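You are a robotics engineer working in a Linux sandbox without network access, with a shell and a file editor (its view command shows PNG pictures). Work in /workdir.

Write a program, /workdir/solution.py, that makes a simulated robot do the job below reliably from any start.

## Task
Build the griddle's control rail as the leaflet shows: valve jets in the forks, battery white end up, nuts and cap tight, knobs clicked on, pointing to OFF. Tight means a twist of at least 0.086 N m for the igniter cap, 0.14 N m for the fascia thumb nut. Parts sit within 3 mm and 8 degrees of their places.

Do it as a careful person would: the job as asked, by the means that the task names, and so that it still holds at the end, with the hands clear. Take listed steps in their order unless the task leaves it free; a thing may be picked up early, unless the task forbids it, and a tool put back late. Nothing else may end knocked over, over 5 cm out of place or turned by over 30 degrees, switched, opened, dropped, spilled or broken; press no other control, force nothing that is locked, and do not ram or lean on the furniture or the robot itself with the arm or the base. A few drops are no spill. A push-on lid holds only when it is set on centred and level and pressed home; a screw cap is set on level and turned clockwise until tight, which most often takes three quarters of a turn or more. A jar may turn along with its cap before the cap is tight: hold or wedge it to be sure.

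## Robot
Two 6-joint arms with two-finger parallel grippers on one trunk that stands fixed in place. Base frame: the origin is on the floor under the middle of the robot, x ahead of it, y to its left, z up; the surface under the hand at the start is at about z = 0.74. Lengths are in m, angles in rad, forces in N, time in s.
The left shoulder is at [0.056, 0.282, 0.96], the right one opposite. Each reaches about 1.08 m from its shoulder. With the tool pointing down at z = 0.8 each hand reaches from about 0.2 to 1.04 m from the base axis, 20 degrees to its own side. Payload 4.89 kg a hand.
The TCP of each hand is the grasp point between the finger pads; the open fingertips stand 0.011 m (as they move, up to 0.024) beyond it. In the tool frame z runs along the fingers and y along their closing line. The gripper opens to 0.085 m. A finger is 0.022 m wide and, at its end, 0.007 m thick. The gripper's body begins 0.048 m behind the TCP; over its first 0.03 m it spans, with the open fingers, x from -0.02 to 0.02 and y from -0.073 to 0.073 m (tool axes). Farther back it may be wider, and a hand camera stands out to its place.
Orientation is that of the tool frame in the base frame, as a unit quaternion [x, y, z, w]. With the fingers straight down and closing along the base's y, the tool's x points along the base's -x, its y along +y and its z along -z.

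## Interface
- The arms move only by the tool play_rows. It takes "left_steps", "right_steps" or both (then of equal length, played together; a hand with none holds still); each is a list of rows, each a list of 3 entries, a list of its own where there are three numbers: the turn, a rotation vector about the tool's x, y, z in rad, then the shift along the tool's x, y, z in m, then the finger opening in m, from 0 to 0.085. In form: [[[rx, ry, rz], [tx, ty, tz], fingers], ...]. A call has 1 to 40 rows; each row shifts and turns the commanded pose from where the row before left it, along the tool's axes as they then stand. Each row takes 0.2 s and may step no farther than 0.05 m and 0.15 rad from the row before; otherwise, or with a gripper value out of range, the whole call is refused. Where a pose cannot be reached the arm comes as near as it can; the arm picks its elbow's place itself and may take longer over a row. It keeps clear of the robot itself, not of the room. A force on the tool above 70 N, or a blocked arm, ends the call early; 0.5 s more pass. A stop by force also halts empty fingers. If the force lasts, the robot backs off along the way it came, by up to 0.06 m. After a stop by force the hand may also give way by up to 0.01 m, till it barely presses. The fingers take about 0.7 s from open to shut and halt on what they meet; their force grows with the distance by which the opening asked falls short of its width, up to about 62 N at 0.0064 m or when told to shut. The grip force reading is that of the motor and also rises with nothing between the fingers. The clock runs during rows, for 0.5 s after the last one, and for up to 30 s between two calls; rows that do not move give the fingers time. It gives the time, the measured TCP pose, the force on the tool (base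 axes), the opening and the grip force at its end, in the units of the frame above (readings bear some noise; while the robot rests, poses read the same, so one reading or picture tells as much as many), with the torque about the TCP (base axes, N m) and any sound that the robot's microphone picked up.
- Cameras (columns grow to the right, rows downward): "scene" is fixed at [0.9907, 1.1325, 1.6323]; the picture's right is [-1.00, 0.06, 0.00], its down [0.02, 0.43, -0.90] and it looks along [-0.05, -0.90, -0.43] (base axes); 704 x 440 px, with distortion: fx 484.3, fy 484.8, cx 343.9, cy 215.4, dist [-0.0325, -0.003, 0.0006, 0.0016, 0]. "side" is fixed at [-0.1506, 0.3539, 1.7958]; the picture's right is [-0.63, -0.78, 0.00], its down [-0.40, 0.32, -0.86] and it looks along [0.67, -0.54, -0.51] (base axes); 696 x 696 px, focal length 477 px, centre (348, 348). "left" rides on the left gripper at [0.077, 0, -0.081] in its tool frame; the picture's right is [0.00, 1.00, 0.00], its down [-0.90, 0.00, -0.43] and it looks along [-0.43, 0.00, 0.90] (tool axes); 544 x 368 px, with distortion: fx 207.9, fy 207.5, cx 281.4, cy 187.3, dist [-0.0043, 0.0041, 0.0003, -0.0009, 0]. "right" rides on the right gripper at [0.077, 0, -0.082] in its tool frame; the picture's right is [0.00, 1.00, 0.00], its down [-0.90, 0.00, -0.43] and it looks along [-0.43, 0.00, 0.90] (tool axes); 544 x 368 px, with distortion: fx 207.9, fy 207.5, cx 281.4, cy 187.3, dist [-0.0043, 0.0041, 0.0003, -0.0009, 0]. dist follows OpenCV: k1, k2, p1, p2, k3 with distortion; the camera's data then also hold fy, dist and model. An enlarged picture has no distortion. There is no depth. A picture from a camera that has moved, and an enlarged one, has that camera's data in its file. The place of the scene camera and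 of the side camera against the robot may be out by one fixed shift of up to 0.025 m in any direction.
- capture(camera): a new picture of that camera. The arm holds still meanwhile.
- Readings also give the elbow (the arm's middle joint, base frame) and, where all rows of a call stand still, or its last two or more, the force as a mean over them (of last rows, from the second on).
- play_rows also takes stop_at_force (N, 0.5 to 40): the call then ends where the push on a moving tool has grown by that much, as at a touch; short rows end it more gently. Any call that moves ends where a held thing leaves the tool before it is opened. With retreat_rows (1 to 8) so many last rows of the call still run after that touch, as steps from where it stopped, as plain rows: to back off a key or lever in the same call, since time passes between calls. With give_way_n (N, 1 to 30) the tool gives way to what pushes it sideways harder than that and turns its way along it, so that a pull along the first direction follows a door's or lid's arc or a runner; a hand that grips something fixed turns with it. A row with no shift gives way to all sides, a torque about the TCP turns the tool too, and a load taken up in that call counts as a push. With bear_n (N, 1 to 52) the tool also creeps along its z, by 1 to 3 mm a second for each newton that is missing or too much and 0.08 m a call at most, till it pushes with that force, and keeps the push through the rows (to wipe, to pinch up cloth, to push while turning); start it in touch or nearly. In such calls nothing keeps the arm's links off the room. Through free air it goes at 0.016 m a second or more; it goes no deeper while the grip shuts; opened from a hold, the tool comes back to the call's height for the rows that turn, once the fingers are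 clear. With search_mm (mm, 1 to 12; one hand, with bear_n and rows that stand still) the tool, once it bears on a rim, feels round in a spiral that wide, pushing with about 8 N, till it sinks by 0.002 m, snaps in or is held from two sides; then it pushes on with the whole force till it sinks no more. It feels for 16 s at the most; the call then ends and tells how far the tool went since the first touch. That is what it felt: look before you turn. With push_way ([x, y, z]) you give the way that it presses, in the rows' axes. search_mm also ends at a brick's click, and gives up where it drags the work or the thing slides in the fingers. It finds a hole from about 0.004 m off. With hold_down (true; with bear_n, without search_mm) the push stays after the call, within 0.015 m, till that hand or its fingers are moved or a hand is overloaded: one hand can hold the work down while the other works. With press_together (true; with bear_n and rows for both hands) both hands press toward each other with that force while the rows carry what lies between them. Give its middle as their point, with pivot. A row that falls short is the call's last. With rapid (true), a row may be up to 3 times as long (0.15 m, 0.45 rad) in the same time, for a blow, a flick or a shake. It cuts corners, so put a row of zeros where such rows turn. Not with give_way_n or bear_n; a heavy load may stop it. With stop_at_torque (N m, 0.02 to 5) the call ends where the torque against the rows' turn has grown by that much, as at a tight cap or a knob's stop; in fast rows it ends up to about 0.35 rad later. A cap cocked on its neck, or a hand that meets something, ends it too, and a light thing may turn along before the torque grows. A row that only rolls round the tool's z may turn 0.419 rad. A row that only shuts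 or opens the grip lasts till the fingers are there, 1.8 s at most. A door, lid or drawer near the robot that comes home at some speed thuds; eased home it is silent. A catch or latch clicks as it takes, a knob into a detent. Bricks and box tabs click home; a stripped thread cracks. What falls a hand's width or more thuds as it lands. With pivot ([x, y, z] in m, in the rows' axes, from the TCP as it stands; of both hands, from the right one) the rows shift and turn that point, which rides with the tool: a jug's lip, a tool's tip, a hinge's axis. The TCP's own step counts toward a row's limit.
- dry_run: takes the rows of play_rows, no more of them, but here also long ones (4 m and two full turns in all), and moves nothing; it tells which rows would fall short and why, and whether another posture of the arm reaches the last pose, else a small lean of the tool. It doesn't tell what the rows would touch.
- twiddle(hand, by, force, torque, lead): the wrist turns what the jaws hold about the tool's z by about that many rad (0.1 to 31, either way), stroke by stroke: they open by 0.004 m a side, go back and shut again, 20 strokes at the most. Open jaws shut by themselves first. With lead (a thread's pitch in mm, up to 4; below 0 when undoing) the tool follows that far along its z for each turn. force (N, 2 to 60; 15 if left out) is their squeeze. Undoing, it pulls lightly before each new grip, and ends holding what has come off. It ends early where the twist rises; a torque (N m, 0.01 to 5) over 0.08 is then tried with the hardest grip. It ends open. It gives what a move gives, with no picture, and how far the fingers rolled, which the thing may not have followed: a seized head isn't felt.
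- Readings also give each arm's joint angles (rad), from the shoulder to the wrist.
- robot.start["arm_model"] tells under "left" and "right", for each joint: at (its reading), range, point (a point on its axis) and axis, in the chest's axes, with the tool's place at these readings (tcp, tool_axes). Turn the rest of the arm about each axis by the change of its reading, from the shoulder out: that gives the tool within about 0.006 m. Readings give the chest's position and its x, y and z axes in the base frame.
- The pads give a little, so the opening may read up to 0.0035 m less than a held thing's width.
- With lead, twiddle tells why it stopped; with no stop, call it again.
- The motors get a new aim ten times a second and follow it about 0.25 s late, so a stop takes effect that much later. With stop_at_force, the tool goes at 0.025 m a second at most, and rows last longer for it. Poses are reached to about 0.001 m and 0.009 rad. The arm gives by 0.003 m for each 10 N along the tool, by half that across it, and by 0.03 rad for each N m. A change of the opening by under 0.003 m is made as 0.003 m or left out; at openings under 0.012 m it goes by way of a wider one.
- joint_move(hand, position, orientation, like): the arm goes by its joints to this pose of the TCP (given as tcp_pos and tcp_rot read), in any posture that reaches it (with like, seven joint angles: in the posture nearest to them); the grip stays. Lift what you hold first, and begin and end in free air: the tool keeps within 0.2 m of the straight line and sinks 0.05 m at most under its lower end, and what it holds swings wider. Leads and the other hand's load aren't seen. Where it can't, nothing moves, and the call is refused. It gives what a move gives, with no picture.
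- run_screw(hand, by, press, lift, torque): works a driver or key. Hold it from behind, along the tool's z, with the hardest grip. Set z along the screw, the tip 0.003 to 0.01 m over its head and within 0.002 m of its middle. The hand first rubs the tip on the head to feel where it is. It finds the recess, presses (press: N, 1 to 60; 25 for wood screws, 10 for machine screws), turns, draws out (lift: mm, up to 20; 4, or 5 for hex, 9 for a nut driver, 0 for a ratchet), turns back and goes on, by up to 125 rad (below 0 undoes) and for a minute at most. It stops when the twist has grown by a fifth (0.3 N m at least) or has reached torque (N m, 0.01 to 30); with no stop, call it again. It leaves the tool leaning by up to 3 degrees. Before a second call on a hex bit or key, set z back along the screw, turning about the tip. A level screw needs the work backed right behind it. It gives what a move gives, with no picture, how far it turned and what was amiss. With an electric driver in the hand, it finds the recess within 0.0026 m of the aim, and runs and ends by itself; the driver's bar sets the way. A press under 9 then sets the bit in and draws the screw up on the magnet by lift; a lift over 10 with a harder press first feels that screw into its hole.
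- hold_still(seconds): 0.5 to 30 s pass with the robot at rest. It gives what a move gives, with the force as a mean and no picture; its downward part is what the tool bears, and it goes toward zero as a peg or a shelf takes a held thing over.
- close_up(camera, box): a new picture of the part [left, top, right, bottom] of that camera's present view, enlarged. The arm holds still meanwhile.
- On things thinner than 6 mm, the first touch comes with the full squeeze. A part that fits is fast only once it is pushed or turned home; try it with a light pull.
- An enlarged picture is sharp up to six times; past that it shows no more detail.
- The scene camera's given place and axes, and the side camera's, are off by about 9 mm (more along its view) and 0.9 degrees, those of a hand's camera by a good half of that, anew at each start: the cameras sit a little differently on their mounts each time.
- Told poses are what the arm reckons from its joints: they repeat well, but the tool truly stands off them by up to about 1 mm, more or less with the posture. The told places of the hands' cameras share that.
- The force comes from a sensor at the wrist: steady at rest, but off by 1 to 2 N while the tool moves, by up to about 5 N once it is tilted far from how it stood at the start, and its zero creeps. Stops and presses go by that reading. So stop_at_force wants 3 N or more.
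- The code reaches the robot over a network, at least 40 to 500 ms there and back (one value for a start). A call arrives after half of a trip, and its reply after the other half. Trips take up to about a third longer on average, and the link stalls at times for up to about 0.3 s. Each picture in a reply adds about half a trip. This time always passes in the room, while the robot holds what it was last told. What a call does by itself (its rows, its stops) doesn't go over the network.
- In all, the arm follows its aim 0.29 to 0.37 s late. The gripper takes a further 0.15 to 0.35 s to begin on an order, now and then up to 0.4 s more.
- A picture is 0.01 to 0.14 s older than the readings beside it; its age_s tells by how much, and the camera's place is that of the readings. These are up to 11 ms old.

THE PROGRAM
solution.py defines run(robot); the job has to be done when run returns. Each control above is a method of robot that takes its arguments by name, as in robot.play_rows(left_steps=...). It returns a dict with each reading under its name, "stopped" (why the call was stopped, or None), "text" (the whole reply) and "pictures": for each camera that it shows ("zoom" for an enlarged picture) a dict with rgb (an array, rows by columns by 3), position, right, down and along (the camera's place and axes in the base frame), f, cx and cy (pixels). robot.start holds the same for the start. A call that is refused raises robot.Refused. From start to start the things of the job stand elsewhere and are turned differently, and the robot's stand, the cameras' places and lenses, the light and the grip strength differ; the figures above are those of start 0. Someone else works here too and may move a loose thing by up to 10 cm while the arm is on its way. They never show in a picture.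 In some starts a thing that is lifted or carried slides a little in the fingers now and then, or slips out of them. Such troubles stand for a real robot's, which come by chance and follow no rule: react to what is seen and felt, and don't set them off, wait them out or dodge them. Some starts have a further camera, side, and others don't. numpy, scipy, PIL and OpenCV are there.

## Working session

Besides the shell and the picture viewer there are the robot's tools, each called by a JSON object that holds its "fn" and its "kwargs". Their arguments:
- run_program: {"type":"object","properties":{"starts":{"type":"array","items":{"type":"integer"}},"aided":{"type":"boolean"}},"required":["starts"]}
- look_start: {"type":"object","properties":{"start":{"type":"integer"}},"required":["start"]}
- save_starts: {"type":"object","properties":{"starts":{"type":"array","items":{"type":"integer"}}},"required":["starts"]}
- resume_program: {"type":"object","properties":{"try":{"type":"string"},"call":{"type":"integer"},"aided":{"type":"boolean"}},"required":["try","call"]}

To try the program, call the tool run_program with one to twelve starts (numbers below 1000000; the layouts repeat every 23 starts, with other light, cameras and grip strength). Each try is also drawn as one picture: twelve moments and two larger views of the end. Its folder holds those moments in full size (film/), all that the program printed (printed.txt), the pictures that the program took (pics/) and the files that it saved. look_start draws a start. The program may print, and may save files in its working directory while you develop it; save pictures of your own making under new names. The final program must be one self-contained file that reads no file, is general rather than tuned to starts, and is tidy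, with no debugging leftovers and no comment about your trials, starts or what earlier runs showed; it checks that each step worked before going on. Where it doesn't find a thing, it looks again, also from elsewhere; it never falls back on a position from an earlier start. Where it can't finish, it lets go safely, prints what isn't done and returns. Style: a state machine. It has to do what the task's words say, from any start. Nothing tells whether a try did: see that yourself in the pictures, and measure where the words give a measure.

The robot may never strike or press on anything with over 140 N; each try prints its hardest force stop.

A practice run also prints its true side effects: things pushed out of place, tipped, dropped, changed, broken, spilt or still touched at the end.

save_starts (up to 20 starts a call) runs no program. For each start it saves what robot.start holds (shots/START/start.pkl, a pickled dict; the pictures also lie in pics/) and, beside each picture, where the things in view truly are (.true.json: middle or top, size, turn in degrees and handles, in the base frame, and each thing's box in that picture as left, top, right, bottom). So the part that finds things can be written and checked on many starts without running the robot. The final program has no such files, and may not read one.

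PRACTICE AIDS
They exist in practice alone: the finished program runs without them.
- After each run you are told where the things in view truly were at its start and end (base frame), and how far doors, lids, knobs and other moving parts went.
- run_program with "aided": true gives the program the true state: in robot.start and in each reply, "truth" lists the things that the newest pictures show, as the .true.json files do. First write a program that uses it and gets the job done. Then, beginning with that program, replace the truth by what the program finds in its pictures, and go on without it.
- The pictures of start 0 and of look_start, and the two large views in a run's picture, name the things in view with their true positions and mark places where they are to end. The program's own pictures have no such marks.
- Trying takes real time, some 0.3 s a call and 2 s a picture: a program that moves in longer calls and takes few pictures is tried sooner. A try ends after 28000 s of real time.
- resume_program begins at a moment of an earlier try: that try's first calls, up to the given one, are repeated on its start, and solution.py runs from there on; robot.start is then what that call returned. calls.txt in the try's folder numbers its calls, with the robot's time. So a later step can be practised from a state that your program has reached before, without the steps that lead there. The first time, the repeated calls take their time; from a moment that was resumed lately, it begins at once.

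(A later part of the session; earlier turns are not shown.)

```bash
cd /workdir && wc -l dev/src/* && cat dev/_seeds.py && cat dev/src/50_search.py
```

```text
    97 dev/src/00_head.py
   104 dev/src/10_kin.py
    37 dev/src/15_materials.py
   180 dev/src/20_shapes.py
   148 dev/src/25_parts.py
   101 dev/src/30_camera.py
   143 dev/src/40_fit.py
   142 dev/src/45_rail.py
    77 dev/src/48_bench.py
   289 dev/src/50_search.py
   138 dev/src/55_grips.py
   154 dev/src/60_arm.py
   170 dev/src/65_crew.py
   173 dev/src/70_plan.py
   112 dev/src/75_handle.py
   114 dev/src/77_haul.py
   185 dev/src/80_assemble.py
   131 dev/src/90_job.py
  2495 total
NUT_POSES=[swing(Z,axis) for axis in sphere_points(40)]
def _seeds(self):
    odd = cv2.morphologyEx(self.odd.astype(np.uint8), cv2.MORPH_OPEN, disc(1)) > 0
    def density(mask):
        return cv2.GaussianBlur((mask & odd).astype(np.float32), (0, 0), 4.5)
    def peaks(image, least):
        return np.argwhere((image > least) & (image == cv2.dilate(image, disc(9))))
    def share_of(names):
        return density(np.any([self.evidence[MATERIALS.index(name)] > 0.6 for name in names], axis=0))
    shares = {kind: share_of(kind.telltales) for kind in KINDS.values() if kind.telltales}
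    coloured = share_of(("brass", "black", "red", "brown", "green"))
    seeds = []
    for row, column in np.vstack([peaks(coloured, 0.1), peaks(density(odd) - coloured + 2 * density(self.pitted), 0.15)]):
        point = self.view.on_level((np.array([column, row]) + 0.5) / self.zoom - 0.5, self.bench.level + 0.012)
        ranks = {kind: float(share[row, column]) for kind, share in shares.items()}
        if coloured[row, column] < 0.25:
            standing = pose(None, (point[0], point[1], self.bench.ground(point)))
            a=self.match(NUT, standing, 6).max()
            c=self.view.on_level((np.array([column, row]) + 0.5) / self.zoom - 0.5, self.bench.level + 0.003)
            bb=max(self.match(NUT, pose(R,c-R@NUT.centre), 6).max() for R in NUT_POSES)
            DBG.append((point,a,bb,ranks[KINDS['nut']],density(odd)[row,column]))
            ranks[KINDS["nut"]] += 2.5 * max(a, 0.04)
        kinds = sorted((kind for kind in ranks if ranks[kind] > 0.08), key=ranks.get, reverse=True)
        if kinds:
            seeds.append(Seed(point, kinds, min(ranks[kinds[0]], 1)))
    return seeds
DBG=[]
Chart.seeds=_seeds

# --------------------------------------------------------------------------
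# Finding loose parts
# --------------------------------------------------------------------------

PART_MATERIALS = ("brass", "black", "red", "brown", "green", "white", "steel", "sage")
GOOD_SCORE, FAIR_SCORE = 0.6, 0.45


@dataclass
class Seed:
    """A patch of a picture that nothing known explains."""
    point: np.ndarray
    kinds: list
    promise: float


class Chart:
    """A view on a coarse grid: the evidence for each material, and for edges in each direction."""

    PITCH, DIRECTIONS, BORDER = 1.4 * MM, 6, 70

    def __init__(self, view, bench, bodies):
        self.view, self.bench = view, bench
        distance = np.linalg.norm(view.on_level((view.size - 1) / 2, bench.level + 0.015) - view.eye)
        self.zoom = min(1.0, distance / (view.focal * self.PITCH))
        self.size = np.round(view.size * self.zoom).astype(int)
        colours = colours_of(cv2.resize(view.balanced(), self.size, interpolation=cv2.INTER_AREA))
        self.alike = likeness(colours)
        pixels = (np.dstack(np.meshgrid(*map(np.arange, self.size))) + 0.5) / self.zoom - 0.5
        places = view.on_level(pixels, bench.level)
        self.off_table = ~bench.on_table(view.on_level(pixels, bench.level - BOARD_HEIGHT), -2 * MM)
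        on_plate = bench.over(NAME_PLATE, places, 4 * MM)
        grounds = (("mat", bench.on_board(places, 6 * MM)), ("wood", ~bench.on_board(places, -5 * MM)), ("white", on_plate))
        self.ground = np.max([np.where(there, self.alike[MATERIALS.index(name)], -3) for name, there in grounds], axis=0)
        lightness, plain = colours[..., 2], bench.on_board(places, -4 * MM) & ~on_plate
        self.sharp = (np.hypot(*np.gradient(lightness)) > 0.04) & plain
        bends = [4 * ndimage.gaussian_filter(lightness, 2, order) for order in ((2, 0), (0, 2), (1, 1))]
        self.pitted = ((bends[0] + bends[1]) / 2 - np.hypot((bends[0] - bends[1]) / 2, bends[2]) > 0.05) & plain
        self.hidden = cv2.dilate(view.outlines(view.blockers, self.zoom), disc(2)) > 0
        self.explain(bodies)

    def explain(self, bodies):
        """Takes the given shapes as known."""
        self.known = (cv2.dilate(self.view.outlines(bodies, self.zoom), disc(2.4)) > 0) | self.off_table
        best = self.alike[[MATERIALS.index(name) for name in PART_MATERIALS]].max(axis=0)
        evidence = np.clip(np.minimum(self.alike - self.ground, self.alike - best + 2.5) / 2, -1, 1)
        self.evidence = (np.where(self.known, np.minimum(evidence, 0.2), evidence) * ~self.hidden).astype(np.float32)
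        unknown = ~self.known & ~self.hidden
        rough = cv2.morphologyEx((self.sharp & unknown).astype(np.uint8), cv2.MORPH_CLOSE, disc(3)) > 0
        pits = cv2.dilate((self.pitted & unknown).astype(np.uint8), disc(6)) > 0
        self.odd = ((best > self.ground + 1.5) | rough | pits) & unknown
        self.__dict__.pop("layers", None)

    def seeds(self):
        patches, count = ndimage.label(cv2.morphologyEx(self.odd.astype(np.uint8), cv2.MORPH_OPEN, disc(2)))
        seeds = []
        for patch in range(1, count + 1):
            rows, columns = np.nonzero(patches == patch)
            pixel = (np.array([columns.mean(), rows.mean()]) + 0.5) / self.zoom - 0.5
            point = self.view.on_level(pixel, self.bench.level + 0.012)
            area = len(rows) * (np.linalg.norm(point - self.view.eye) / (self.view.focal * self.zoom * MM)) ** 2
            shares = dict(zip(MATERIALS, (self.evidence[:, rows, columns] > 0.6).mean(axis=1)))
            if area < 1300 and sum(shares[name] for name in ("brass", "black", "red", "brown", "green")) < 0.25:
                standing = pose(None, (point[0], point[1], self.bench.ground(point)))
                shares["steel"] += 2.5 * max(self.match(NUT, standing, 8).max(), 0.05)
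            ranks = {kind: sum(shares[name] for name in kind.telltales) for kind in KINDS.values()}
            kinds = sorted((kind for kind in ranks if ranks[kind] > 0.12), key=ranks.get, reverse=True)
            if kinds and area > 45:
                seeds.append(Seed(point, kinds, min(area / 400, 1, 3000 / area) * min(0.1 + ranks[kinds[0]], 1)))
        return seeds

    def layers(self):
        tones = cv2.resize(self.view.tones, 2 * self.size, interpolation=cv2.INTER_AREA)
        across, down = (cv2.Sobel(tones, cv2.CV_32F, *order, scale=0.125) for order in ((1, 0), (0, 1)))
        doubled = np.mean((across + 1j * down) ** 2, axis=2)
        slope = np.sqrt(np.abs(doubled))
        strength = slope ** 2 / (slope ** 2 + 0.045 ** 2)
        edges = []
        for direction in np.arange(self.DIRECTIONS) * np.pi / self.DIRECTIONS:
            layer = strength * np.maximum(0, np.cos(np.angle(doubled) - 2 * direction)) ** 2
            layer = cv2.GaussianBlur(cv2.resize(layer.astype(np.float32), self.size, interpolation=cv2.INTER_AREA),
                                     (0, 0), 0.7)
            edges.append((layer - 0.7 * cv2.blur(layer, (13, 13))) * np.where(self.known, 0.4, 1) * ~self.hidden)
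        layers = np.concatenate([edges, self.evidence]).astype(np.float32)
        return np.pad(layers, ((0, 0), (self.BORDER,) * 2, (self.BORDER,) * 2))

    def match(self, shape, frame, half):
        """How well a shape at a pose matches, for each shift of it in the chart by up to half."""
        edges, faces = shape.aspect(carry(inverse(frame), self.view.eye))
        points = np.vstack([shape.edge_points[edges], shape.face_points[faces],
                            shape.edge_points[edges] + MM * shape.tangents[edges]])
        pixels = (self.view.project(carry(frame, points))[0] + 0.5) * self.zoom - 0.5
        count = len(edges) + len(faces)
        runs = pixels[count:] - pixels[:len(edges)]
        directions = np.round(np.arctan2(-runs[:, 0], runs[:, 1]) / np.pi * self.DIRECTIONS) % self.DIRECTIONS
        layers = np.concatenate([directions.astype(int), self.DIRECTIONS + shape.face_materials[faces]])
        windows = np.lib.stride_tricks.sliding_window_view(self.layers, (2 * half + 1,) * 2, axis=(1, 2))
        corners = np.clip(np.round(pixels[:count]).astype(int) + self.BORDER - half, 0,
                          np.array(windows.shape[2:0:-1]) - 1)
        patches = windows[layers, corners[:, 1], corners[:, 0]]
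        return patches[:len(edges)].mean(axis=0) + 0.3 * patches[len(edges):].mean(axis=0)

    def colour_support(self, shape, frame):
        """How well the colours bear a shape out, less what looks like more of it just outside its outline."""
        faces = shape.seen_faces(carry(inverse(frame), self.view.eye))
        pixels = (self.view.project(carry(frame, shape.face_points[faces]))[0] + 0.5) * self.zoom
        columns, rows = np.clip(pixels.astype(int), 0, self.size - 1).T
        materials = shape.face_materials[faces]
        inside = np.minimum(self.evidence[materials, rows, columns] + 0.4, 1).mean()
        outline = self.view.outlines([(shape, frame)], self.zoom)
        ring = cv2.dilate(outline, disc(3)) > cv2.dilate(outline, disc(1))
        spill = np.any(self.evidence[np.unique(materials)][:, ring] > 0.6, axis=0).mean() if ring.any() else 1.0
        return float(inside - 1.5 * spill)


def orientations(kind, upright):
    """The orientations to try: standing only, or all the others."""
    step = np.radians(10 if upright else 18)
    spins = [turn(Z, angle) for angle in np.arange(0, kind.period - 0.01, step)] or [np.eye(3)]
    if upright:
        return spins
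    axes = np.vstack([sphere_points(150 if kind.period else 400), circle_points(24), -Z])
    return [swing(Z, axis) @ spin for axis in axes for spin in spins]


def likely_poses(shape, rotations, charts, point, span, lows, most):
    """The best few poses of a shape near a point, with its lowest corner at one of the given levels."""
    across = np.arange(-span, span + MM, 1.5 * MM)
    heights = np.arange(min(lows), max(lows) + shape.radius + 2 * MM, 2 * MM)
    centres = np.stack(np.meshgrid(heights, point[0] + across, point[1] + across, indexing="ij"), -1)[..., [1, 2, 0]]
    middle = np.array([point[0], point[1], np.mean(lows) + 0.6 * shape.radius])
    lookups = []
    for chart in charts:
        shifts = np.round((chart.view.project(centres)[0] - chart.view.project(middle)[0]) * chart.zoom).astype(int)
        half = min(np.abs(shifts).max(), 40)
        columns, rows = np.moveaxis(np.clip(shifts + half, 0, 2 * half), -1, 0)
        lookups.append((chart, half, rows * (2 * half + 1) + columns))
    found = []
    for rotation in rotations:
        rise = -np.min((shape.corners - shape.centre) @ rotation[2])
        floors = np.unique(np.round((np.array(lows) + rise - heights[0]) / (2 * MM)).astype(int))
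        frame = pose(rotation, middle - rotation @ shape.centre)
        total = sum(chart.match(shape, frame, half).ravel()[index[floors]] for chart, half, index in lookups)
        found.append((total.max(), shifted(frame, centres[floors].reshape(-1, 3)[total.argmax()] - middle)))
    chosen = []
    for _, frame in sorted(found, key=lambda entry: -entry[0]):
        if all(np.trace(frame[:3, :3].T @ other[:3, :3]) < 2.85 for other in chosen):
            chosen.append(frame)
            if len(chosen) == most:
                break
    return chosen


def verdict(part, charts, bench, others):
    """A score for a part at its pose: about 0.7 for a true one."""
    shape, frame = part.body
    views = [chart.view for chart in charts]
    edges = edge_support(shape, frame, views, others)
    if shape is FASCIA and any(edge_support(shape, shifted(frame, along * frame[:3, 1]), views, others) > edges
                               for along in (DIAL_PITCH, -DIAL_PITCH)):
        return 0.0
    colours = np.mean([chart.colour_support(shape, frame) for chart in charts])
    clearance = bench.clearance(shape, frame)
    points = carry(frame, shape.face_points[::5])
    overlap = -min([clearance] + [other.depths(carry(inverse(place), points)).min() for other, place in others
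                                  if np.linalg.norm(carry(place, other.centre) - part.centre) < other.radius + shape.radius])
    return edges + 0.3 * (min(colours, 0.6) - 0.6) - 40 * max(overlap - 0.002, 0) - 5 * max(clearance - 0.003, 0)


def settled(kind, guess, charts, bench, others, reaches=(4, 3, 2, 1.3, 0.8, 0.6)):
    """The part fitted to the charts' views. One that nearly stands on a level is set down flat."""
    shape, views = kind.shape, [chart.view for chart in charts]
    part = Part(kind, fit(shape, guess, views, FREE, reaches, others=others))
    part.score = verdict(part, charts, bench, others)
    if abs(part.frame[2, 2]) > np.cos(0.14):
        frame = pose(swing(part.frame[:3, 2], Z * np.sign(part.frame[2, 2])) @ part.frame[:3, :3])
        frame = shifted(frame, part.centre - carry(frame, shape.centre))
        frame = shifted(frame, -bench.clearance(shape, frame) * Z)
        flat = Part(kind, fit(shape, frame, views, slack(1e-4, 0.3, 0.01, 0.0007), (1.5, 1, 0.6), np.eye(3), others))
        flat.score = verdict(flat, charts, bench, others) + 0.02
        if flat.score > part.score - 0.03:
            return flat
    return part


def identify(kinds, point, charts, bench, others, least_score, span=0.024):
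    """The part that best explains the charts near a point, or None."""
    around = point + (span + 0.02) * np.vstack([circle_points(8), np.zeros(3)])
    grounds = bench.ground(around)
    near = [(shape, frame) for shape, frame in others
            if shape.depths(carry(inverse(frame), point[None]))[0] < span + 0.05]
    best = None
    for upright in (True, False):
        lows = np.unique(grounds) if upright else np.arange(grounds.min(), grounds.max() + MM, 4 * MM)
        for kind in kinds:
            for guess in likely_poses(kind.shape, orientations(kind, upright), charts, point, span, lows,
                                      3 if upright else 10):
                part = settled(kind, guess, charts, bench, near)
                if best is None or part.score > best.score:
                    best = part
        if best is not None and best.score > GOOD_SCORE:
            break
    return best if best is not None and best.score > least_score else None


def right_way_round(frame, views):
    """The fascia's pose or its reverse, whichever has the red HI marks toward +y and IGNITE toward -x."""
    patch = np.array([(x, y, 0) for x in np.arange(-3, 3.1, 0.5) for y in np.arange(-3, 3.1, 0.5)])
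    marks = [(patch + (0, y + 20.5, 10.8), patch + (0, y - 20.5, 10.8), 0) for y in SOCKETS]
    marks.append((patch * (0.7, 3.5, 1) + (-21, 0, 10.8), patch * (0.7, 3.5, 1) + (21, 0, 10.8), 1))
    lead = 0.0
    for view in views:
        colours = colours_of(view.balanced())
        for *places, channel in marks:
            places = [carry(frame, place * MM) for place in places]
            if all(view.shows(place).all() for place in places):
                here, opposite = (View.sample(colours, view.project(place)[0])[:, channel].mean() for place in places)
                lead += here - opposite
    return frame if lead > 0 else frame @ pose(turn(Z, np.pi))


def find_fascia(views, bench, heights, others):
    """The fascia, with its face at about one of those heights over the board, or None.

    It is found by its long green face with the four pale dials.
    """
    def pattern(x, y):
        spans = (-29, 29), (-215, 215)
        return 1.5 * (within(x, y, spans) & (off_sockets(x, y) > 0.028)) - 0.5 * within(x, y, spans, 0.016)

    sage, green, found = MATERIALS.index("sage"), [], []
    for view in views:
        alike = likeness(colours_of(cv2.pyrDown(view.balanced())))
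        green.append(np.clip(alike[sage] - np.delete(alike, sage, 0).max(axis=0) + 0.5, 0, 1))
    for height in heights:
        grid = Grid(shifted(bench.board, height * Z), (-0.3, 0.32), (-0.8, 0.75), 0.004)
        found.append(grid.best_fit(grid.mosaic(views, green), pattern, 0.24, np.radians(np.arange(-90, 90, 1.5))))
    trace("fascia matches", [round(match, 2) for match, _ in found])  #dev
    fits = [fit(FASCIA, shifted(frame, (drop - FASCIA_TOP) * Z) @ pose(turn(Y, roll)), views,
                slack(0.1, 0.05, 0.01, 0.004), (8, 6, 4, 3, 2, 1.5, 1), others=others)
            for match, frame in found if match > 0.15
            for drop, roll in ((0.005, 0), (-0.007, 0), (0, 0.2), (0, -0.2))]
    best = max((Part(KINDS["fascia"], frame, edge_support(FASCIA, frame, views, others)) for frame in fits),
               key=lambda part: part.score, default=None)
    if best is None or best.score < 0.35:
        return None
    best.frame = right_way_round(best.frame, views)
    return best


def still_there(part, charts, bench):
    """Whether the charts that show a part's place still show the part."""
    shape, frame = part.body
    others = bench.bodies(without=[part])
    points = carry(frame, shape.face_points[::7])
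    charts = [chart for chart in charts if chart.view.shows(points, others=others).mean() > 0.3]
    if not charts:
        return True
    views = [chart.view for chart in charts]
    found = Part(part.kind, fit(shape, frame, views, slack(0.01, 0.03, 0.002, 0.001), (2, 1.5, 1), np.eye(3), others))
    trace("still there", describe(part), verdict(found, charts, bench, others))  #dev
    return verdict(found, charts, bench, others) > FAIR_SCORE


def track_assembly(bench, views, point, freedom, reaches, others=()):
    """Follows the rail, with what is on it, to where the views show it. Returns its motion."""
    motion = displacement(bench.assembly(), pose(None, point), views, freedom, reaches, others)
    support = joint_support(moved(bench.assembly(), motion), views, others)
    trace("track", round(support, 2), tw(pose(None, point), motion @ pose(None, point)))  #dev
    if support < 0.48:
        raise Setback("the rail is not where it was")
    bench.move_assembly(motion)
    return motion


def find_assembly(bench, views):
    """Finds the rail in views of the whole bench, wherever it may have got to."""
    freedom, reaches = slack(1e-4, 0.03, 0.01, 0.001), (9, 6, 4, 3, 2, 1.3, 1)
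    try:
        track_assembly(bench, views, bench.rail[:3, 3], freedom, reaches)
    except Setback:
        cover = next((part for part in bench.fitted if part.kind.name == "fascia"), None)
        if cover is None:
            bench.move_assembly(find_bar(views, bench.board) @ inverse(bench.rail))
        elif found := find_fascia(views, bench, [cover.frame[2, 3] + FASCIA_TOP - bench.level], []):
            bench.move_assembly(found.frame @ inverse(cover.frame))
        track_assembly(bench, views, bench.rail[:3, 3], freedom, reaches)
```

```bash
cd /workdir && cat dev/src/90_job.py && cat dev/src/75_handle.py
```

```text
# --------------------------------------------------------------------------
# The job
# --------------------------------------------------------------------------

MOST_SETBACKS, MOST_ATTEMPTS, MOST_MOVES = 7, 3, 8


class Job:
    """The state machine. Each state is a method that returns the next one; a setback leads to recover."""

    def __init__(self, robot):
        self.robot, self.crew = robot, Crew(robot)
        self.move = self.seat = None
        self.setbacks = self.attempts = self.moves = 0  # since a part was last fitted

    def run(self):
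        state = self.look_round
        while state is not None:
            trace("STATE", state.__name__)  #dev
            try:
                state = state()
            except (Setback, self.robot.Refused) as setback:
                print(f"{state.__name__}: {setback}")
                trace("SETBACK", setback)  #dev
                self.setbacks += 1
                state = self.recover if self.setbacks <= MOST_SETBACKS else self.give_up

    def undone(self):
        bench = self.crew.bench
        return [kind for kind in KINDS.values() if bench is None or bench.open_seats(kind)]

    def look_round(self):
        crew, views = self.crew, self.crew.survey()
        if crew.bench is None:
            crew.find_bench(views)
        else:
            find_assembly(crew.bench, views)
        crew.take_stock(views, thorough=self.setbacks > 1)
        for p in crew.bench.loose: trace("HAVE", describe(p))  #dev
        truth_of(self.robot, "")  #dev
        return self.choose

    def choose(self):
        if not self.undone():
            return self.finish
        self.moves, self.attempts = self.moves + 1, 0
        if self.moves > MOST_MOVES + self.setbacks:
            raise Setback("moving parts about leads nowhere")
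        self.move = plan_step(self.crew, self.undone()[0])
        trace("MOVE", describe(self.move.part), isinstance(self.move, Move) and (self.move.arm.hand, self.move.final, self.move.margin), self.move.target[:3, 3])  #dev
        return self.haul if isinstance(self.move, Haul) else self.pick

    def haul(self):
        carry_out(self.crew, self.move)
        return self.choose

    def pick(self):
        move = self.move
        if move.part.kind.name == "fascia":
            before = self.crew.bench.rail
            check_assembly(self.crew)
            move.target = self.crew.bench.rail @ inverse(before) @ move.target
        pick_up(self.crew, move)
        return self.line_up if move.final else self.set_down

    def set_down(self):
        put_down(self.crew, self.move.arm, self.move.target)
        return self.choose

    def line_up(self):
        self.seat = present(self.crew, self.move)
        return self.fasten

    def fasten(self):
        arm, kind = self.move.arm, self.move.part.kind
        if SEATINGS[kind.name](arm, self.seat):
            return self.release
        self.attempts += 1
        if self.attempts == MOST_ATTEMPTS:
            raise Setback(f"the {kind.name} does not go into its place")
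        arm.go(shifted(aligned(arm, self.seat), (kind.entry + HOVER) * Z), step=0.006)
        return self.line_up

    def release(self):
        move = self.move
        let_go(move.arm, MARGINS[1])
        ok = check_seated(self.crew, move.arm, move.part.kind, self.seat)
        trace("DONE", move.part.kind.name, ok)  #dev
        self.crew.bench.fitted.append(Part(move.part.kind, move.target))
        save_state(self.crew, f"state{len(self.crew.bench.fitted)}.pk")  #dev
        self.setbacks = self.moves = 0
        return self.choose

    def recover(self):
        """Lifts the hands, puts back what they still hold, and looks round anew."""
        self.free_hands()
        return self.look_round

    def free_hands(self):
        reply = self.robot.hold_still(seconds=0.5)
        for arm in self.crew.arms:
            arm.resync(reply)
            if arm.held:
                held, arm.held = arm.held, None
                arm.set_fingers(0)
                arm.held = held if arm.width > EMPTY_WIDTH else None
            if arm.tool[2, 3] < HIGH_LEVEL - 0.06:
                arm.go(arm.raised(arm.aim, arm.aim[2, 3] + 0.05), step=0.01)
            if arm.held:
                put_down(self.crew, arm, self.move.part.frame)

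    def finish(self):
        for arm in self.crew.arms:
            self.crew.park(arm)
        print("The control rail is built.")

    def give_up(self):
        try:
            self.free_hands()
            for arm in self.crew.arms:
                self.crew.park(arm)
        except (Setback, self.robot.Refused) as setback:
            print(f"give_up: {setback}")
        print("Not done: " + ", ".join(kind.name for kind in self.undone()))


def run(robot):
    robot = Logged(robot)  #dev
    Job(robot).run()

# --------------------------------------------------------------------------
# Picking parts up and setting them down
# --------------------------------------------------------------------------

def refind(part, views, bench):
    """Corrects a loose part's pose by new views. Where they do not show it about as it lay, it is forgotten."""
    shape, frame = part.body
    others = bench.bodies(without=[part])
    freedom = slack(1e-4 if abs(frame[2, 2]) > 0.9999 else 0.03, 0.2, 0.005, 0.0006)
    reaches = (9, 6) * (shape is FASCIA) + (4, 3, 2, 1.3, 0.8, 0.6)
    found = Part(part.kind, fit(shape, frame, views, freedom, reaches, np.eye(3), others))
    found.score = verdict(found, [Chart(view, bench, others) for view in views], bench, others)
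    trace("refound", describe(found), 1000 * (found.centre - part.centre))  #dev
    snap("refound", views[0], [found.body])  #dev
    if found.score < FAIR_SCORE:
        bench.loose.remove(part)
        raise Setback(f"the {part.kind.name} is not where it was")
    if not part.kind.period:
        found.frame[:3, :3] = swing(frame[:3, 2], found.frame[:3, 2]) @ frame[:3, :3]
    part.frame = found.frame


def pick_up(crew, move):
    """Looks at the part once more from just above it, takes it and lifts it."""
    arm, part, grip, bench = move.arm, move.part, move.grip, crew.bench
    arm.opening = opening_for(grip.width, move.margin)
    crew.travel(arm, backed(part.frame @ grip.tool, STANDOFF))
    refind(part, [arm.look(part.kind.shape.surround(part.frame, 0.02))], bench)
    tool = part.frame @ grip.tool
    arm.go(backed(tool, STANDOFF - 0.005))
    if arm.touch(tool, 5, step=0.005):
        arm.go(backed(tool, STANDOFF))
        bench.loose.remove(part)
        raise Setback(f"the fingers met something on the way to the {part.kind.name}")
    arm.follow([tool])
    arm.set_fingers(0)
    bench.loose.remove(part)
    trace("shut", grip.width, arm.width)  #dev
    if not grip.width - 4.5 * MM < arm.width < grip.width + 2 * MM:
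        arm.set_fingers(opening_for(max(grip.width, arm.width), move.margin))
        arm.go(backed(tool, STANDOFF))
        raise Setback(f"the fingers did not close well on the {part.kind.name}")
    arm.held = Part(part.kind, inverse(grip.tool))
    arm.go(shifted(tool, 0.03 * Z), step=0.012)


def measure_hold(arm, view):
    """Finds how the held part really sits between the fingers, in which it may have slid and turned."""
    held, tool = arm.held, view.tool
    keep("hold", view=view, kind=held.kind.name, frame=held.frame)  #dev
    shape, centre = held.kind.shape, carry(tool, held.centre)
    spin = 0.01 if held.kind.name in ("valve", "fascia") else 0.1

    def trial(pitch, slide, give):
        guess = pose(turn(tool[:3, 1], pitch), centre - slide * Z) @ pose(None, -centre) @ tool @ held.frame
        frame = fit(shape, guess, [view], np.array([0.01, give, spin, 0.003, 0.0006, 0.003]), axes=tool[:3, :3])
        return Part(held.kind, frame, edge_support(shape, frame, [view]))

    slides, pitches = np.arange(0, 0.0125, 0.003), np.array([0, 1, -1, 2, -2]) * 0.006 / shape.radius
    straight = max((trial(0, slide, 0.006) for slide in slides), key=lambda part: part.score)
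    askew = max((trial(pitch, slide, 0.06) for pitch in pitches for slide in slides), key=lambda part: part.score)
    best = askew if askew.score > straight.score + 0.06 else straight
    if best.score < 0.4:
        raise Setback(f"the {held.kind.name} is not seen between the fingers")
    offset = likeliest_offset(best.centre - centre, unit(best.centre - view.eye), 40e-6 / shape.radius)
    for p in (straight, askew): trace("hold", round(p.score, 2), p is best, tw(pose(None, held.centre), pose(tool[:3, :3].T @ p.frame[:3, :3] @ held.frame[:3, :3].T, carry(inverse(tool), p.centre))), (1000 * offset @ tool[:3, :3]).round(2) if p is best else "")  #dev
    arm.held = Part(held.kind, inverse(tool) @ shifted(best.frame, centre + offset - best.centre))


def likeliest_offset(seen, sight, range_doubt):
    """One picture tells little along its line of sight. A small offset is taken as it is, a large one as a slide down."""
    across = np.linalg.norm(np.cross(seen, sight))
    expected = np.diag(np.array([0.7 * MM, 0.7 * MM, max(0.7 * MM, 2 * (across - MM))]) ** 2)
    return expected @ np.linalg.solve(expected + range_doubt ** 2 * np.outer(sight, sight), seen)


def check_hold(arm):
    measure_hold(arm, arm.look(arm.held.kind.shape.surround(arm.tool @ arm.held.frame, 0.015)))


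def let_go(arm, margin, retreat=STANDOFF):
    """Opens the fingers and draws them back. Returns the part as it was left."""
    part = Part(arm.held.kind, arm.tool @ arm.held.frame)
    arm.set_fingers(opening_for(arm.width + MM, margin))
    arm.held = None
    arm.go(backed(arm.aim, retreat), step=0.025)
    return part


def put_down(crew, arm, target):
    """Sets the held part down at a free place."""
    crew.travel(arm, shifted(target @ inverse(arm.held.frame), 0.03 * Z))
    check_hold(arm)
    tool = aligned(arm, target)
    arm.go(shifted(tool, 0.025 * Z))
    if arm.touch(shifted(tool, 0.004 * Z), 4, step=0.005):
        arm.go(shifted(tool, 0.03 * Z))
        raise Setback("the spot for setting a part down is not free")
    arm.touch(shifted(tool, -0.004 * Z), 3, step=0.001)
    part = let_go(arm, MARGINS[0])
    part.frame = shifted(target, (part.centre - carry(target, part.kind.shape.centre)) * [1, 1, 0])
    crew.bench.loose.append(part)


def aligned(arm, target):
    """The tool pose that has the held part at the target; a round part's own spin is left out."""
    frame = arm.held.frame
    if not arm.held.kind.period:
        now = arm.aim @ frame
        target = pose(swing(now[:3, 2], target[:3, 2]) @ now[:3, :3], target[:3, 3])
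    return target @ inverse(frame)
```

```bash
cd /workdir && cat dev/src/65_crew.py dev/src/70_plan.py
```

```text
# --------------------------------------------------------------------------
# Both arms together: moving about and looking round
# --------------------------------------------------------------------------

TABLE_LEVEL = 0.74
HIGH_LEVEL = TABLE_LEVEL + 0.24
SURVEY_BOX = (0.2, 0.0, 0.83, 0.63)
SURVEY_STATIONS = (0.44, 0.18, -0.12, -0.37, -0.62)
SURVEY_SHIFTS = ((0, 0), (0.03, 0.11), (-0.05, -0.09))
# Distance, heading, slant and lean of the views from which a camera is measured against the rail.
GAUGING_VIEWS = ((0.26, 0, 0.1, 0), (0.16, 0, 0.5, 0), (0.16, 1.5, 0.5, 0), (0.16, -1.5, 0.5, 0),
                 (0.16, -2.4, 0.5, 0), (0.17, -0.9, 0.9, 0.5), (0.17, 0, 1.0, 0.6))


class Crew:
    """The two arms. One works while the other waits out of its way."""

    def __init__(self, robot):
        self.arms = [Arm(robot, hand) for hand in HANDS]
        self.bench = None
        self.surveys = 0

    def other(self, arm):
        return self.arms[arm is self.arms[0]]

    def nearer(self, point):
        return self.arms[int(point[1] < 0)]

    def park(self, arm):
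        place = pose(TOOL_DOWN, (0.48, 0.6 * arm.side, 1.05))
        if gap(arm.tool, place) > 0.01:
            arm.go_over(place, HIGH_LEVEL)

    def travel(self, arm, target, alone=True):
        """Moves to the target at the lowest level at which the way is clear."""
        if alone:
            self.park(self.other(arm))
        room = Room(self.bench)
        for level in np.arange(min(arm.aim[2, 3], target[2, 3]), HIGH_LEVEL + 0.1, 0.02):
            start = arm.raised(arm.aim, level)
            rows = arm.sweep(start, arm.raised(target, level))
            if all(room.passes(arm, blend(a, b, share), 0.014 if a is not start and b is not rows[-1] else 0.006)
                   for share in (0.5, 0.25, 0.75) for a, b in zip([start] + rows, rows)):
                return arm.go_over(target, level)
        raise Setback("there is no clear way for the " + arm.hand + " hand")

    def play_both(self, paths, **options):
        """Runs both hands through their poses together."""
        left, right = (arm.rows(path) for arm, path in zip(self.arms, paths))
        reply = self.arms[0].robot.play_rows(**left, **right, **options)
        for arm in self.arms:
            arm.resync(reply)
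        if reply["stopped"]:
            raise Setback("the hands were stopped: " + reply["stopped"])

    def survey(self):
        """Pictures of the whole bench from above, each time from somewhat different places."""
        dx, dy = SURVEY_SHIFTS[self.surveys % len(SURVEY_SHIFTS)]
        self.surveys += 1
        views = []
        for y in SURVEY_STATIONS:
            arm = self.arms[int(y < 0)]
            tool = arm.camera.tool_for(np.array([0.8 + dx, y + dy, TABLE_LEVEL]), 0.39, -arm.side * np.pi / 2, 0)
            tool[:3, 3] = arm.kinematics.drawn_in(tool[:3, 3], tool[:3, 2])[0]
            arm.opening = WIDE_OPEN
            self.park(self.other(arm))
            arm.go_over(tool, HIGH_LEVEL)
            views.append(arm.look(box=np.round(np.tile(arm.camera.size, 2) * SURVEY_BOX).astype(int).tolist()))
        return views

    def gauge(self, arm, board, rail, survey):
        """Measures a hand's camera against its end of the rail. Returns where that hand finds the board and that end."""
        end, views = (0, 0.16 * arm.side, 0), []
        point = carry(rail, end) + 0.048 * Z
        self.park(self.other(arm))
        for distance, heading, slant, lean in GAUGING_VIEWS:
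            tool = arm.raised(arm.camera.tool_for(point, distance, heading * arm.side, slant, lean), rail[2, 3] + 0.13)
            tool[:3, 3] = arm.kinematics.drawn_in(tool[:3, 3], tool[:3, 2])[0]
            if arm.kinematics.reaches(tool):
                arm.go_over(tool, rail[2, 3] + 0.13)
                views.append(arm.look(ball(point, 0.054)))
        board, rail = measure_camera(board, rail, views + [view for view in survey if view.camera is arm.camera])
        supports = [edge_support(RAIL, rail, [view]) for view in views]
        trace("gauge", arm.hand, rail[:3, 3], board[:3, 3], np.round(supports, 2), arm.camera.correction[:3, 3])  #dev
        if np.mean(supports) < 0.55 or min(supports) < 0.42:
            raise Setback("the rail was not seen clearly")
        return board, carry(rail, end)

    def find_bench(self, views):
        """Finds the board and the rail in a survey, and measures both cameras."""
        board = find_board(views, TABLE_LEVEL)
        for arm in self.arms:
            arm.camera.correction = np.eye(4)
            balance(arm.camera, views, board)
        board, rail = calibrate(board, board, views, (16, 12, 9, 6, 4, 3))
        trace("rough", edge_support(RAIL, rail, views))  #dev
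        if edge_support(RAIL, rail, views) < 0.4:
            board, rail = calibrate(board, find_bar(views, board), views, (16, 12, 9, 6, 4, 3))
        (board, right), (other, left) = (self.gauge(arm, board, rail, views) for arm in reversed(self.arms))
        if abs(left[2] - right[2]) > 4 * MM:
            raise Setback("the hands do not agree on the rail's height")
        rail = pose(turn(Z, angle_about(Z, Y, left - right)), (left + right) / 2)
        self.bench = Bench(flattened(blend(board, other, 0.5), rail[2, 3]), rail, views)

    def viewpoints(self, arm, point):
        """Poses from which a hand's camera has a clear view of a point, the handiest first."""
        room, to_rail = Room(self.bench), inverse(self.bench.rail)
        for lean, (heading, slant) in itertools.product((0, 0.3, 0.6), (
                (0, 0.35), (-1.3, 0.6), (1.3, 0.6), (0, 0), (-0.6, 0.6), (0.6, 0.6), (-2.3, 0.5), (2.3, 0.5))):
            tool = arm.camera.tool_for(point, 0.21, heading * arm.side, slant + 0.7 * lean, lean)
            tool = shifted(tool, max(0.0, self.bench.level + 0.115 - tool[2, 3]) * Z)
            if room.passes(arm, tool, 0.016) and not RAIL.hides(
                    carry(to_rail, point[None]), carry(to_rail @ tool, arm.camera.mount[:3, 3]))[0]:
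                yield tool

    def close_views(self, point, radius, count=2, arm=None):
        """Close views of a place from directions well apart, as they are taken."""
        arm, sights = arm or self.nearer(point), []
        arm.opening = WIDE_OPEN
        for tool in self.viewpoints(arm, point):
            sight = point - carry(tool, arm.camera.mount[:3, 3])
            if all(angle_between(sight, other) > 0.45 for other in sights):
                sights.append(sight)
                self.travel(arm, tool)
                yield arm.look(ball(point, radius))
                if len(sights) == count:
                    return

    def inspect(self, seed, least_score):
        """Looks closely at a seed, and adds the parts that turn out to be there."""
        bench = self.bench
        charts = [Chart(view, bench, bench.bodies()) for view in self.close_views(seed.point, 0.058)]
        kinds, point = seed.kinds, seed.point
        while charts:
            part = identify(list(filter(bench.missing, kinds)), point, charts, bench, bench.bodies(), least_score)
            trace("inspect", point, [k.name for k in kinds], describe(part))  #dev
            if part is None:
                return
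            bench.loose.append(part)
            for chart in charts:
                chart.explain(bench.bodies())
            more = [other for other in charts[0].seeds()
                    if other.promise > 0.5 and np.linalg.norm(other.point - seed.point) < 0.035]
            if not more:
                return
            kinds, point = more[0].kinds, more[0].point

    def take_stock(self, views, thorough):
        """Drops the parts that are no longer where they were, and looks for all that are missing."""
        bench = self.bench
        charts = [Chart(view, bench, bench.bodies(without=bench.loose)) for view in views]
        bench.loose = [part for part in bench.loose if still_there(part, charts, bench)]
        if bench.missing(KINDS["fascia"]):
            bench.loose += filter(None, [find_fascia(views, bench, (0.006,) + (0.05, 0.09) * thorough, bench.bodies())])
        tried, last = [], self.arms[1].tool[:3, 3]
        while True:
            for chart in charts:
                chart.explain(bench.bodies())
            seeds = [seed for chart in charts for seed in chart.seeds()
                     if seed.promise > (0.1 if thorough else 0.35) and any(map(bench.missing, seed.kinds))
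                     and all(np.linalg.norm(seed.point - point) > 0.012 for point in tried)]
            if not seeds:
                return
            seed = max(seeds, key=lambda seed: (
                seed.promise * (1 if bench.missing(seed.kinds[0]) else 0.3)
                + 0.3 * (self.nearer(seed.point) is self.nearer(last)) - np.linalg.norm(seed.point - last) / 2))
            last = seed.point
            tried.append(last)
            self.inspect(seed, FAIR_SCORE if thorough else GOOD_SCORE)

# --------------------------------------------------------------------------
# Planning how a part gets from where it lies to its place
# --------------------------------------------------------------------------

MARGINS = (4 * MM, 2.5 * MM, 1.2 * MM)
STEEPEST = np.radians(62)
HOVER, EASY_REACH = 22 * MM, 0.89


@dataclass
class Move:
    """One pick and one put: to the part's place, or to a spot from which that is easier."""
    arm: Arm
    part: Part
    grip: Grip
    target: np.ndarray
    margin: float
    final: bool


def lean_of(tool):
    return angle_between(tool[:3, 2], -Z)


def strain(arm, tool):
    """How awkward a pose is: leaning, the wrist rolled far, the camera turned away from the robot."""
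    return lean_of(tool) + 0.1 * abs(arm.kinematics.roll(tool)) + 0.1 * tool[0, 0]


class Planner:
    """Plans the next move of one part. With another part given, it only gets out of that one's way."""

    def __init__(self, crew, part, in_way_of=None):
        self.crew, self.part, self.kind, self.in_way_of = crew, part, part.kind, in_way_of
        self.room = Room(crew.bench, without=[part])
        self.seats = crew.bench.open_seats(part.kind)

    @functools.cache
    def put(self, arm, seat, grip):
        """The easiest of a seat's equal poses at which the arm can put the part with that grip, or None."""
        targets = [self.seats[seat] @ pose(turn(Z, angle)) for angle in spins(self.kind)]
        targets = [target for target in targets if arm.kinematics.reaches(
            target @ grip.tool, shifted(target @ grip.tool, (self.kind.entry + HOVER) * Z))]
        for target in sorted(targets, key=lambda target: strain(arm, target @ grip.tool)):
            if self.room.admits(arm, shifted(target @ grip.tool, self.kind.drop * Z), grip.width, MARGINS[-1]):
                return target
        return None

    def placers(self):
        """The arms that can put the part in a seat."""
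        return [arm for arm in self.crew.arms if any(self.put(arm, seat, grip) is not None
                for seat in range(len(self.seats)) for grip in fitting_grips(self.kind))]

    def remoteness(self, point):
        return min((np.linalg.norm((point - arm.kinematics.base)[:2]) for arm in self.placers), default=0)

    def direct(self, frame, margin):
        """The move from that pose straight to a seat, or None."""
        side = frame[1, 3]
        takes = {arm: sorted((grip for grip in fitting_grips(self.kind) if lean_of(frame @ grip.tool) < STEEPEST
                              and arm.kinematics.reaches(frame @ grip.tool)),
                             key=lambda grip: strain(arm, frame @ grip.tool) - 100 * grip.bearing)
                 for arm in self.placers}
        admitted = functools.cache(lambda arm, grip: self.room.admits(arm, frame @ grip.tool, grip.width, margin))
        for seat in sorted(range(len(self.seats)), key=lambda seat: -abs(self.seats[seat][1, 3] - side)):
            for arm in sorted(takes, key=lambda arm: -arm.side * (side + self.seats[seat][1, 3])):
                for grip in takes[arm]:
                    if self.put(arm, seat, grip) is not None and admitted(arm, grip):
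                        return Move(arm, self.part, grip, self.put(arm, seat, grip), margin, True)
        return None

    def rest(self, grip, standing):
        """The pose in which the held part is set down, standing or on its side, before any turn about the vertical."""
        across = grip.tool[:3, 1]
        up = np.cross(across, Z)
        up *= -np.sign(up @ grip.tool[:3, 2])
        rest = pose(None if standing else np.array([np.cross(across, up), across, up]))
        return shifted(rest, -self.kind.shape.lowest(rest) * Z)

    def firm_grips(self, arm, frame, margin, standing):
        """Grips that the arm can take at that pose, with the rest that each leads to; the best first, one of a sort."""
        grips, tools = all_grips(self.kind)
        now = np.arccos(np.clip(-tools[:, :3, 2] @ frame[2, :3], -1, 1))
        then = np.arccos(np.clip(-tools[:, 2, 2] if standing else np.hypot(tools[:, 0, 2], tools[:, 1, 2]), -1, 1))
        usable = (np.maximum(now, then) < STEEPEST) & (np.abs(tools[:, :3, 1] @ frame[2, :3]) < 0.3)
        costs = np.maximum(now, then) + 0.2 * (now + then) - 60 * np.minimum([grip.bearing for grip in grips], 0.012)
        sorts = set()
        for index in np.flatnonzero(usable)[np.argsort(costs[usable], kind="stable")]:
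            grip = grips[index]
            sort = tuple(np.round(grip.tool[:3, ::2], 1).ravel())
            if sort not in sorts and self.room.admits(arm, frame @ grip.tool, grip.width, margin):
                rest = self.rest(grip, standing)
                lacking = 2 * MM - gripper_shape(grip.width).lowest(rest @ grip.tool)
                if lacking < (3 * MM if self.kind.name == "nut" else 0):
                    sorts.add(sort)
                    yield grip, shifted(rest, max(lacking, 0) * Z)

    def set_downs(self, arm, grip, rest):
        """Poses on free spots at which the held part can be set down, a few to a spot."""
        held = self.part.frame @ grip.tool
        rest = shifted(rest, -carry(rest, self.kind.shape.centre) * [1, 1, 0])
        for spot in self.spots:
            turned = [pose(turn(Z, yaw), spot) @ rest for yaw in np.arange(0, 6.28, np.pi / 6)]
            turned = sorted((frame for frame in turned if arm.kinematics.reaches(frame @ grip.tool)),
                            key=lambda frame: strain(arm, frame @ grip.tool)
                            + 0.1 * np.linalg.norm(turn_between(held, frame @ grip.tool)))
            yield from itertools.islice((frame for frame in turned if self.room.admits(
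                arm, frame @ grip.tool, grip.width, MARGINS[0])), 3)

    def spots(self):
        """Free spots, well apart; first those on the way to a seat, in easy reach and far from the table's edge."""
        spots = self.room.spots(self.kind.shape.radius + 0.012)
        if self.in_way_of:
            spots = spots[self.in_way_of.distances(spots) > 0.1]
        costs = (np.linalg.norm(spots - self.part.centre, axis=1)
                 + np.min([np.linalg.norm(spots - seat[:3, 3], axis=1) for seat in self.seats], axis=0)
                 + 0.1 * ~self.crew.bench.on_board(spots, -0.035)
                 + [self.remoteness(spot) > EASY_REACH for spot in spots])
        chosen = []
        for spot in spots[np.argsort(costs)]:
            if all(np.linalg.norm(spot - other) > 0.024 for other in chosen):
                chosen.append(spot)
        return chosen

    def staged(self, margin, standing, wanted, tries):
        """The move to a spot at which the part stands, or lies on its side, in a way that is wanted."""
        for arm in sorted(self.crew.arms, key=lambda arm: -arm.side * self.part.centre[1]):
            for grip, rest in itertools.islice(self.firm_grips(arm, self.part.frame, margin, standing), 4):
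                for target in itertools.islice(self.set_downs(arm, grip, rest), tries):
                    if wanted(target):
                        return Move(arm, self.part, grip, target, margin, False)
        return None

    def can_stand_up(self, frame):
        """Whether the part, if it lay at that pose, could be stood up in one move."""
        return any(next(self.firm_grips(arm, frame, MARGINS[0], True), None) for arm in self.crew.arms)

    def options(self):
        """Moves, or None where there is no such move, from the best sort to the worst."""
        part = self.part
        if not self.in_way_of:
            yield from (self.direct(part.frame, margin) for margin in MARGINS)
        if self.kind.name == "fascia":
            yield plan_haul(self)
            return
        if part.tilt < 2 * STEEPEST:
            yield from (self.staged(margin, True, lambda frame: self.direct(frame, MARGINS[0]), 18) for margin in MARGINS)
            if part.tilt > 0.1 or self.in_way_of:
                yield from (self.staged(margin, True, lambda frame: True, 1) for margin in MARGINS)
        if part.tilt > 1.4:
            yield from (self.staged(margin, False, self.can_stand_up, 4) for margin in MARGINS)

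    def next_move(self):
        return next(filter(None, self.options()), None)


def plan_step(crew, kind):
    """The next move for any loose part of a kind; where all are hemmed in, one that takes a neighbour away."""
    bench = crew.bench
    parts = sorted((part for part in bench.loose if part.kind is kind), key=lambda part: (part.tilt > 0.1, -part.score))
    for part in parts:
        if move := Planner(crew, part).next_move():
            return move
    for part in parts:
        reach = 0.2 if kind.name == "fascia" else 0.08
        for other in sorted(bench.loose, key=lambda other: part.distances(other.centre[None])[0]):
            if other is not part and other.kind.name != "fascia" and part.distances(other.centre[None])[0] < reach:
                if move := Planner(crew, other, in_way_of=part).next_move():
                    return move
    raise Setback(f"there is no way to take a {kind.name}" if parts else f"no loose {kind.name} is known")
```

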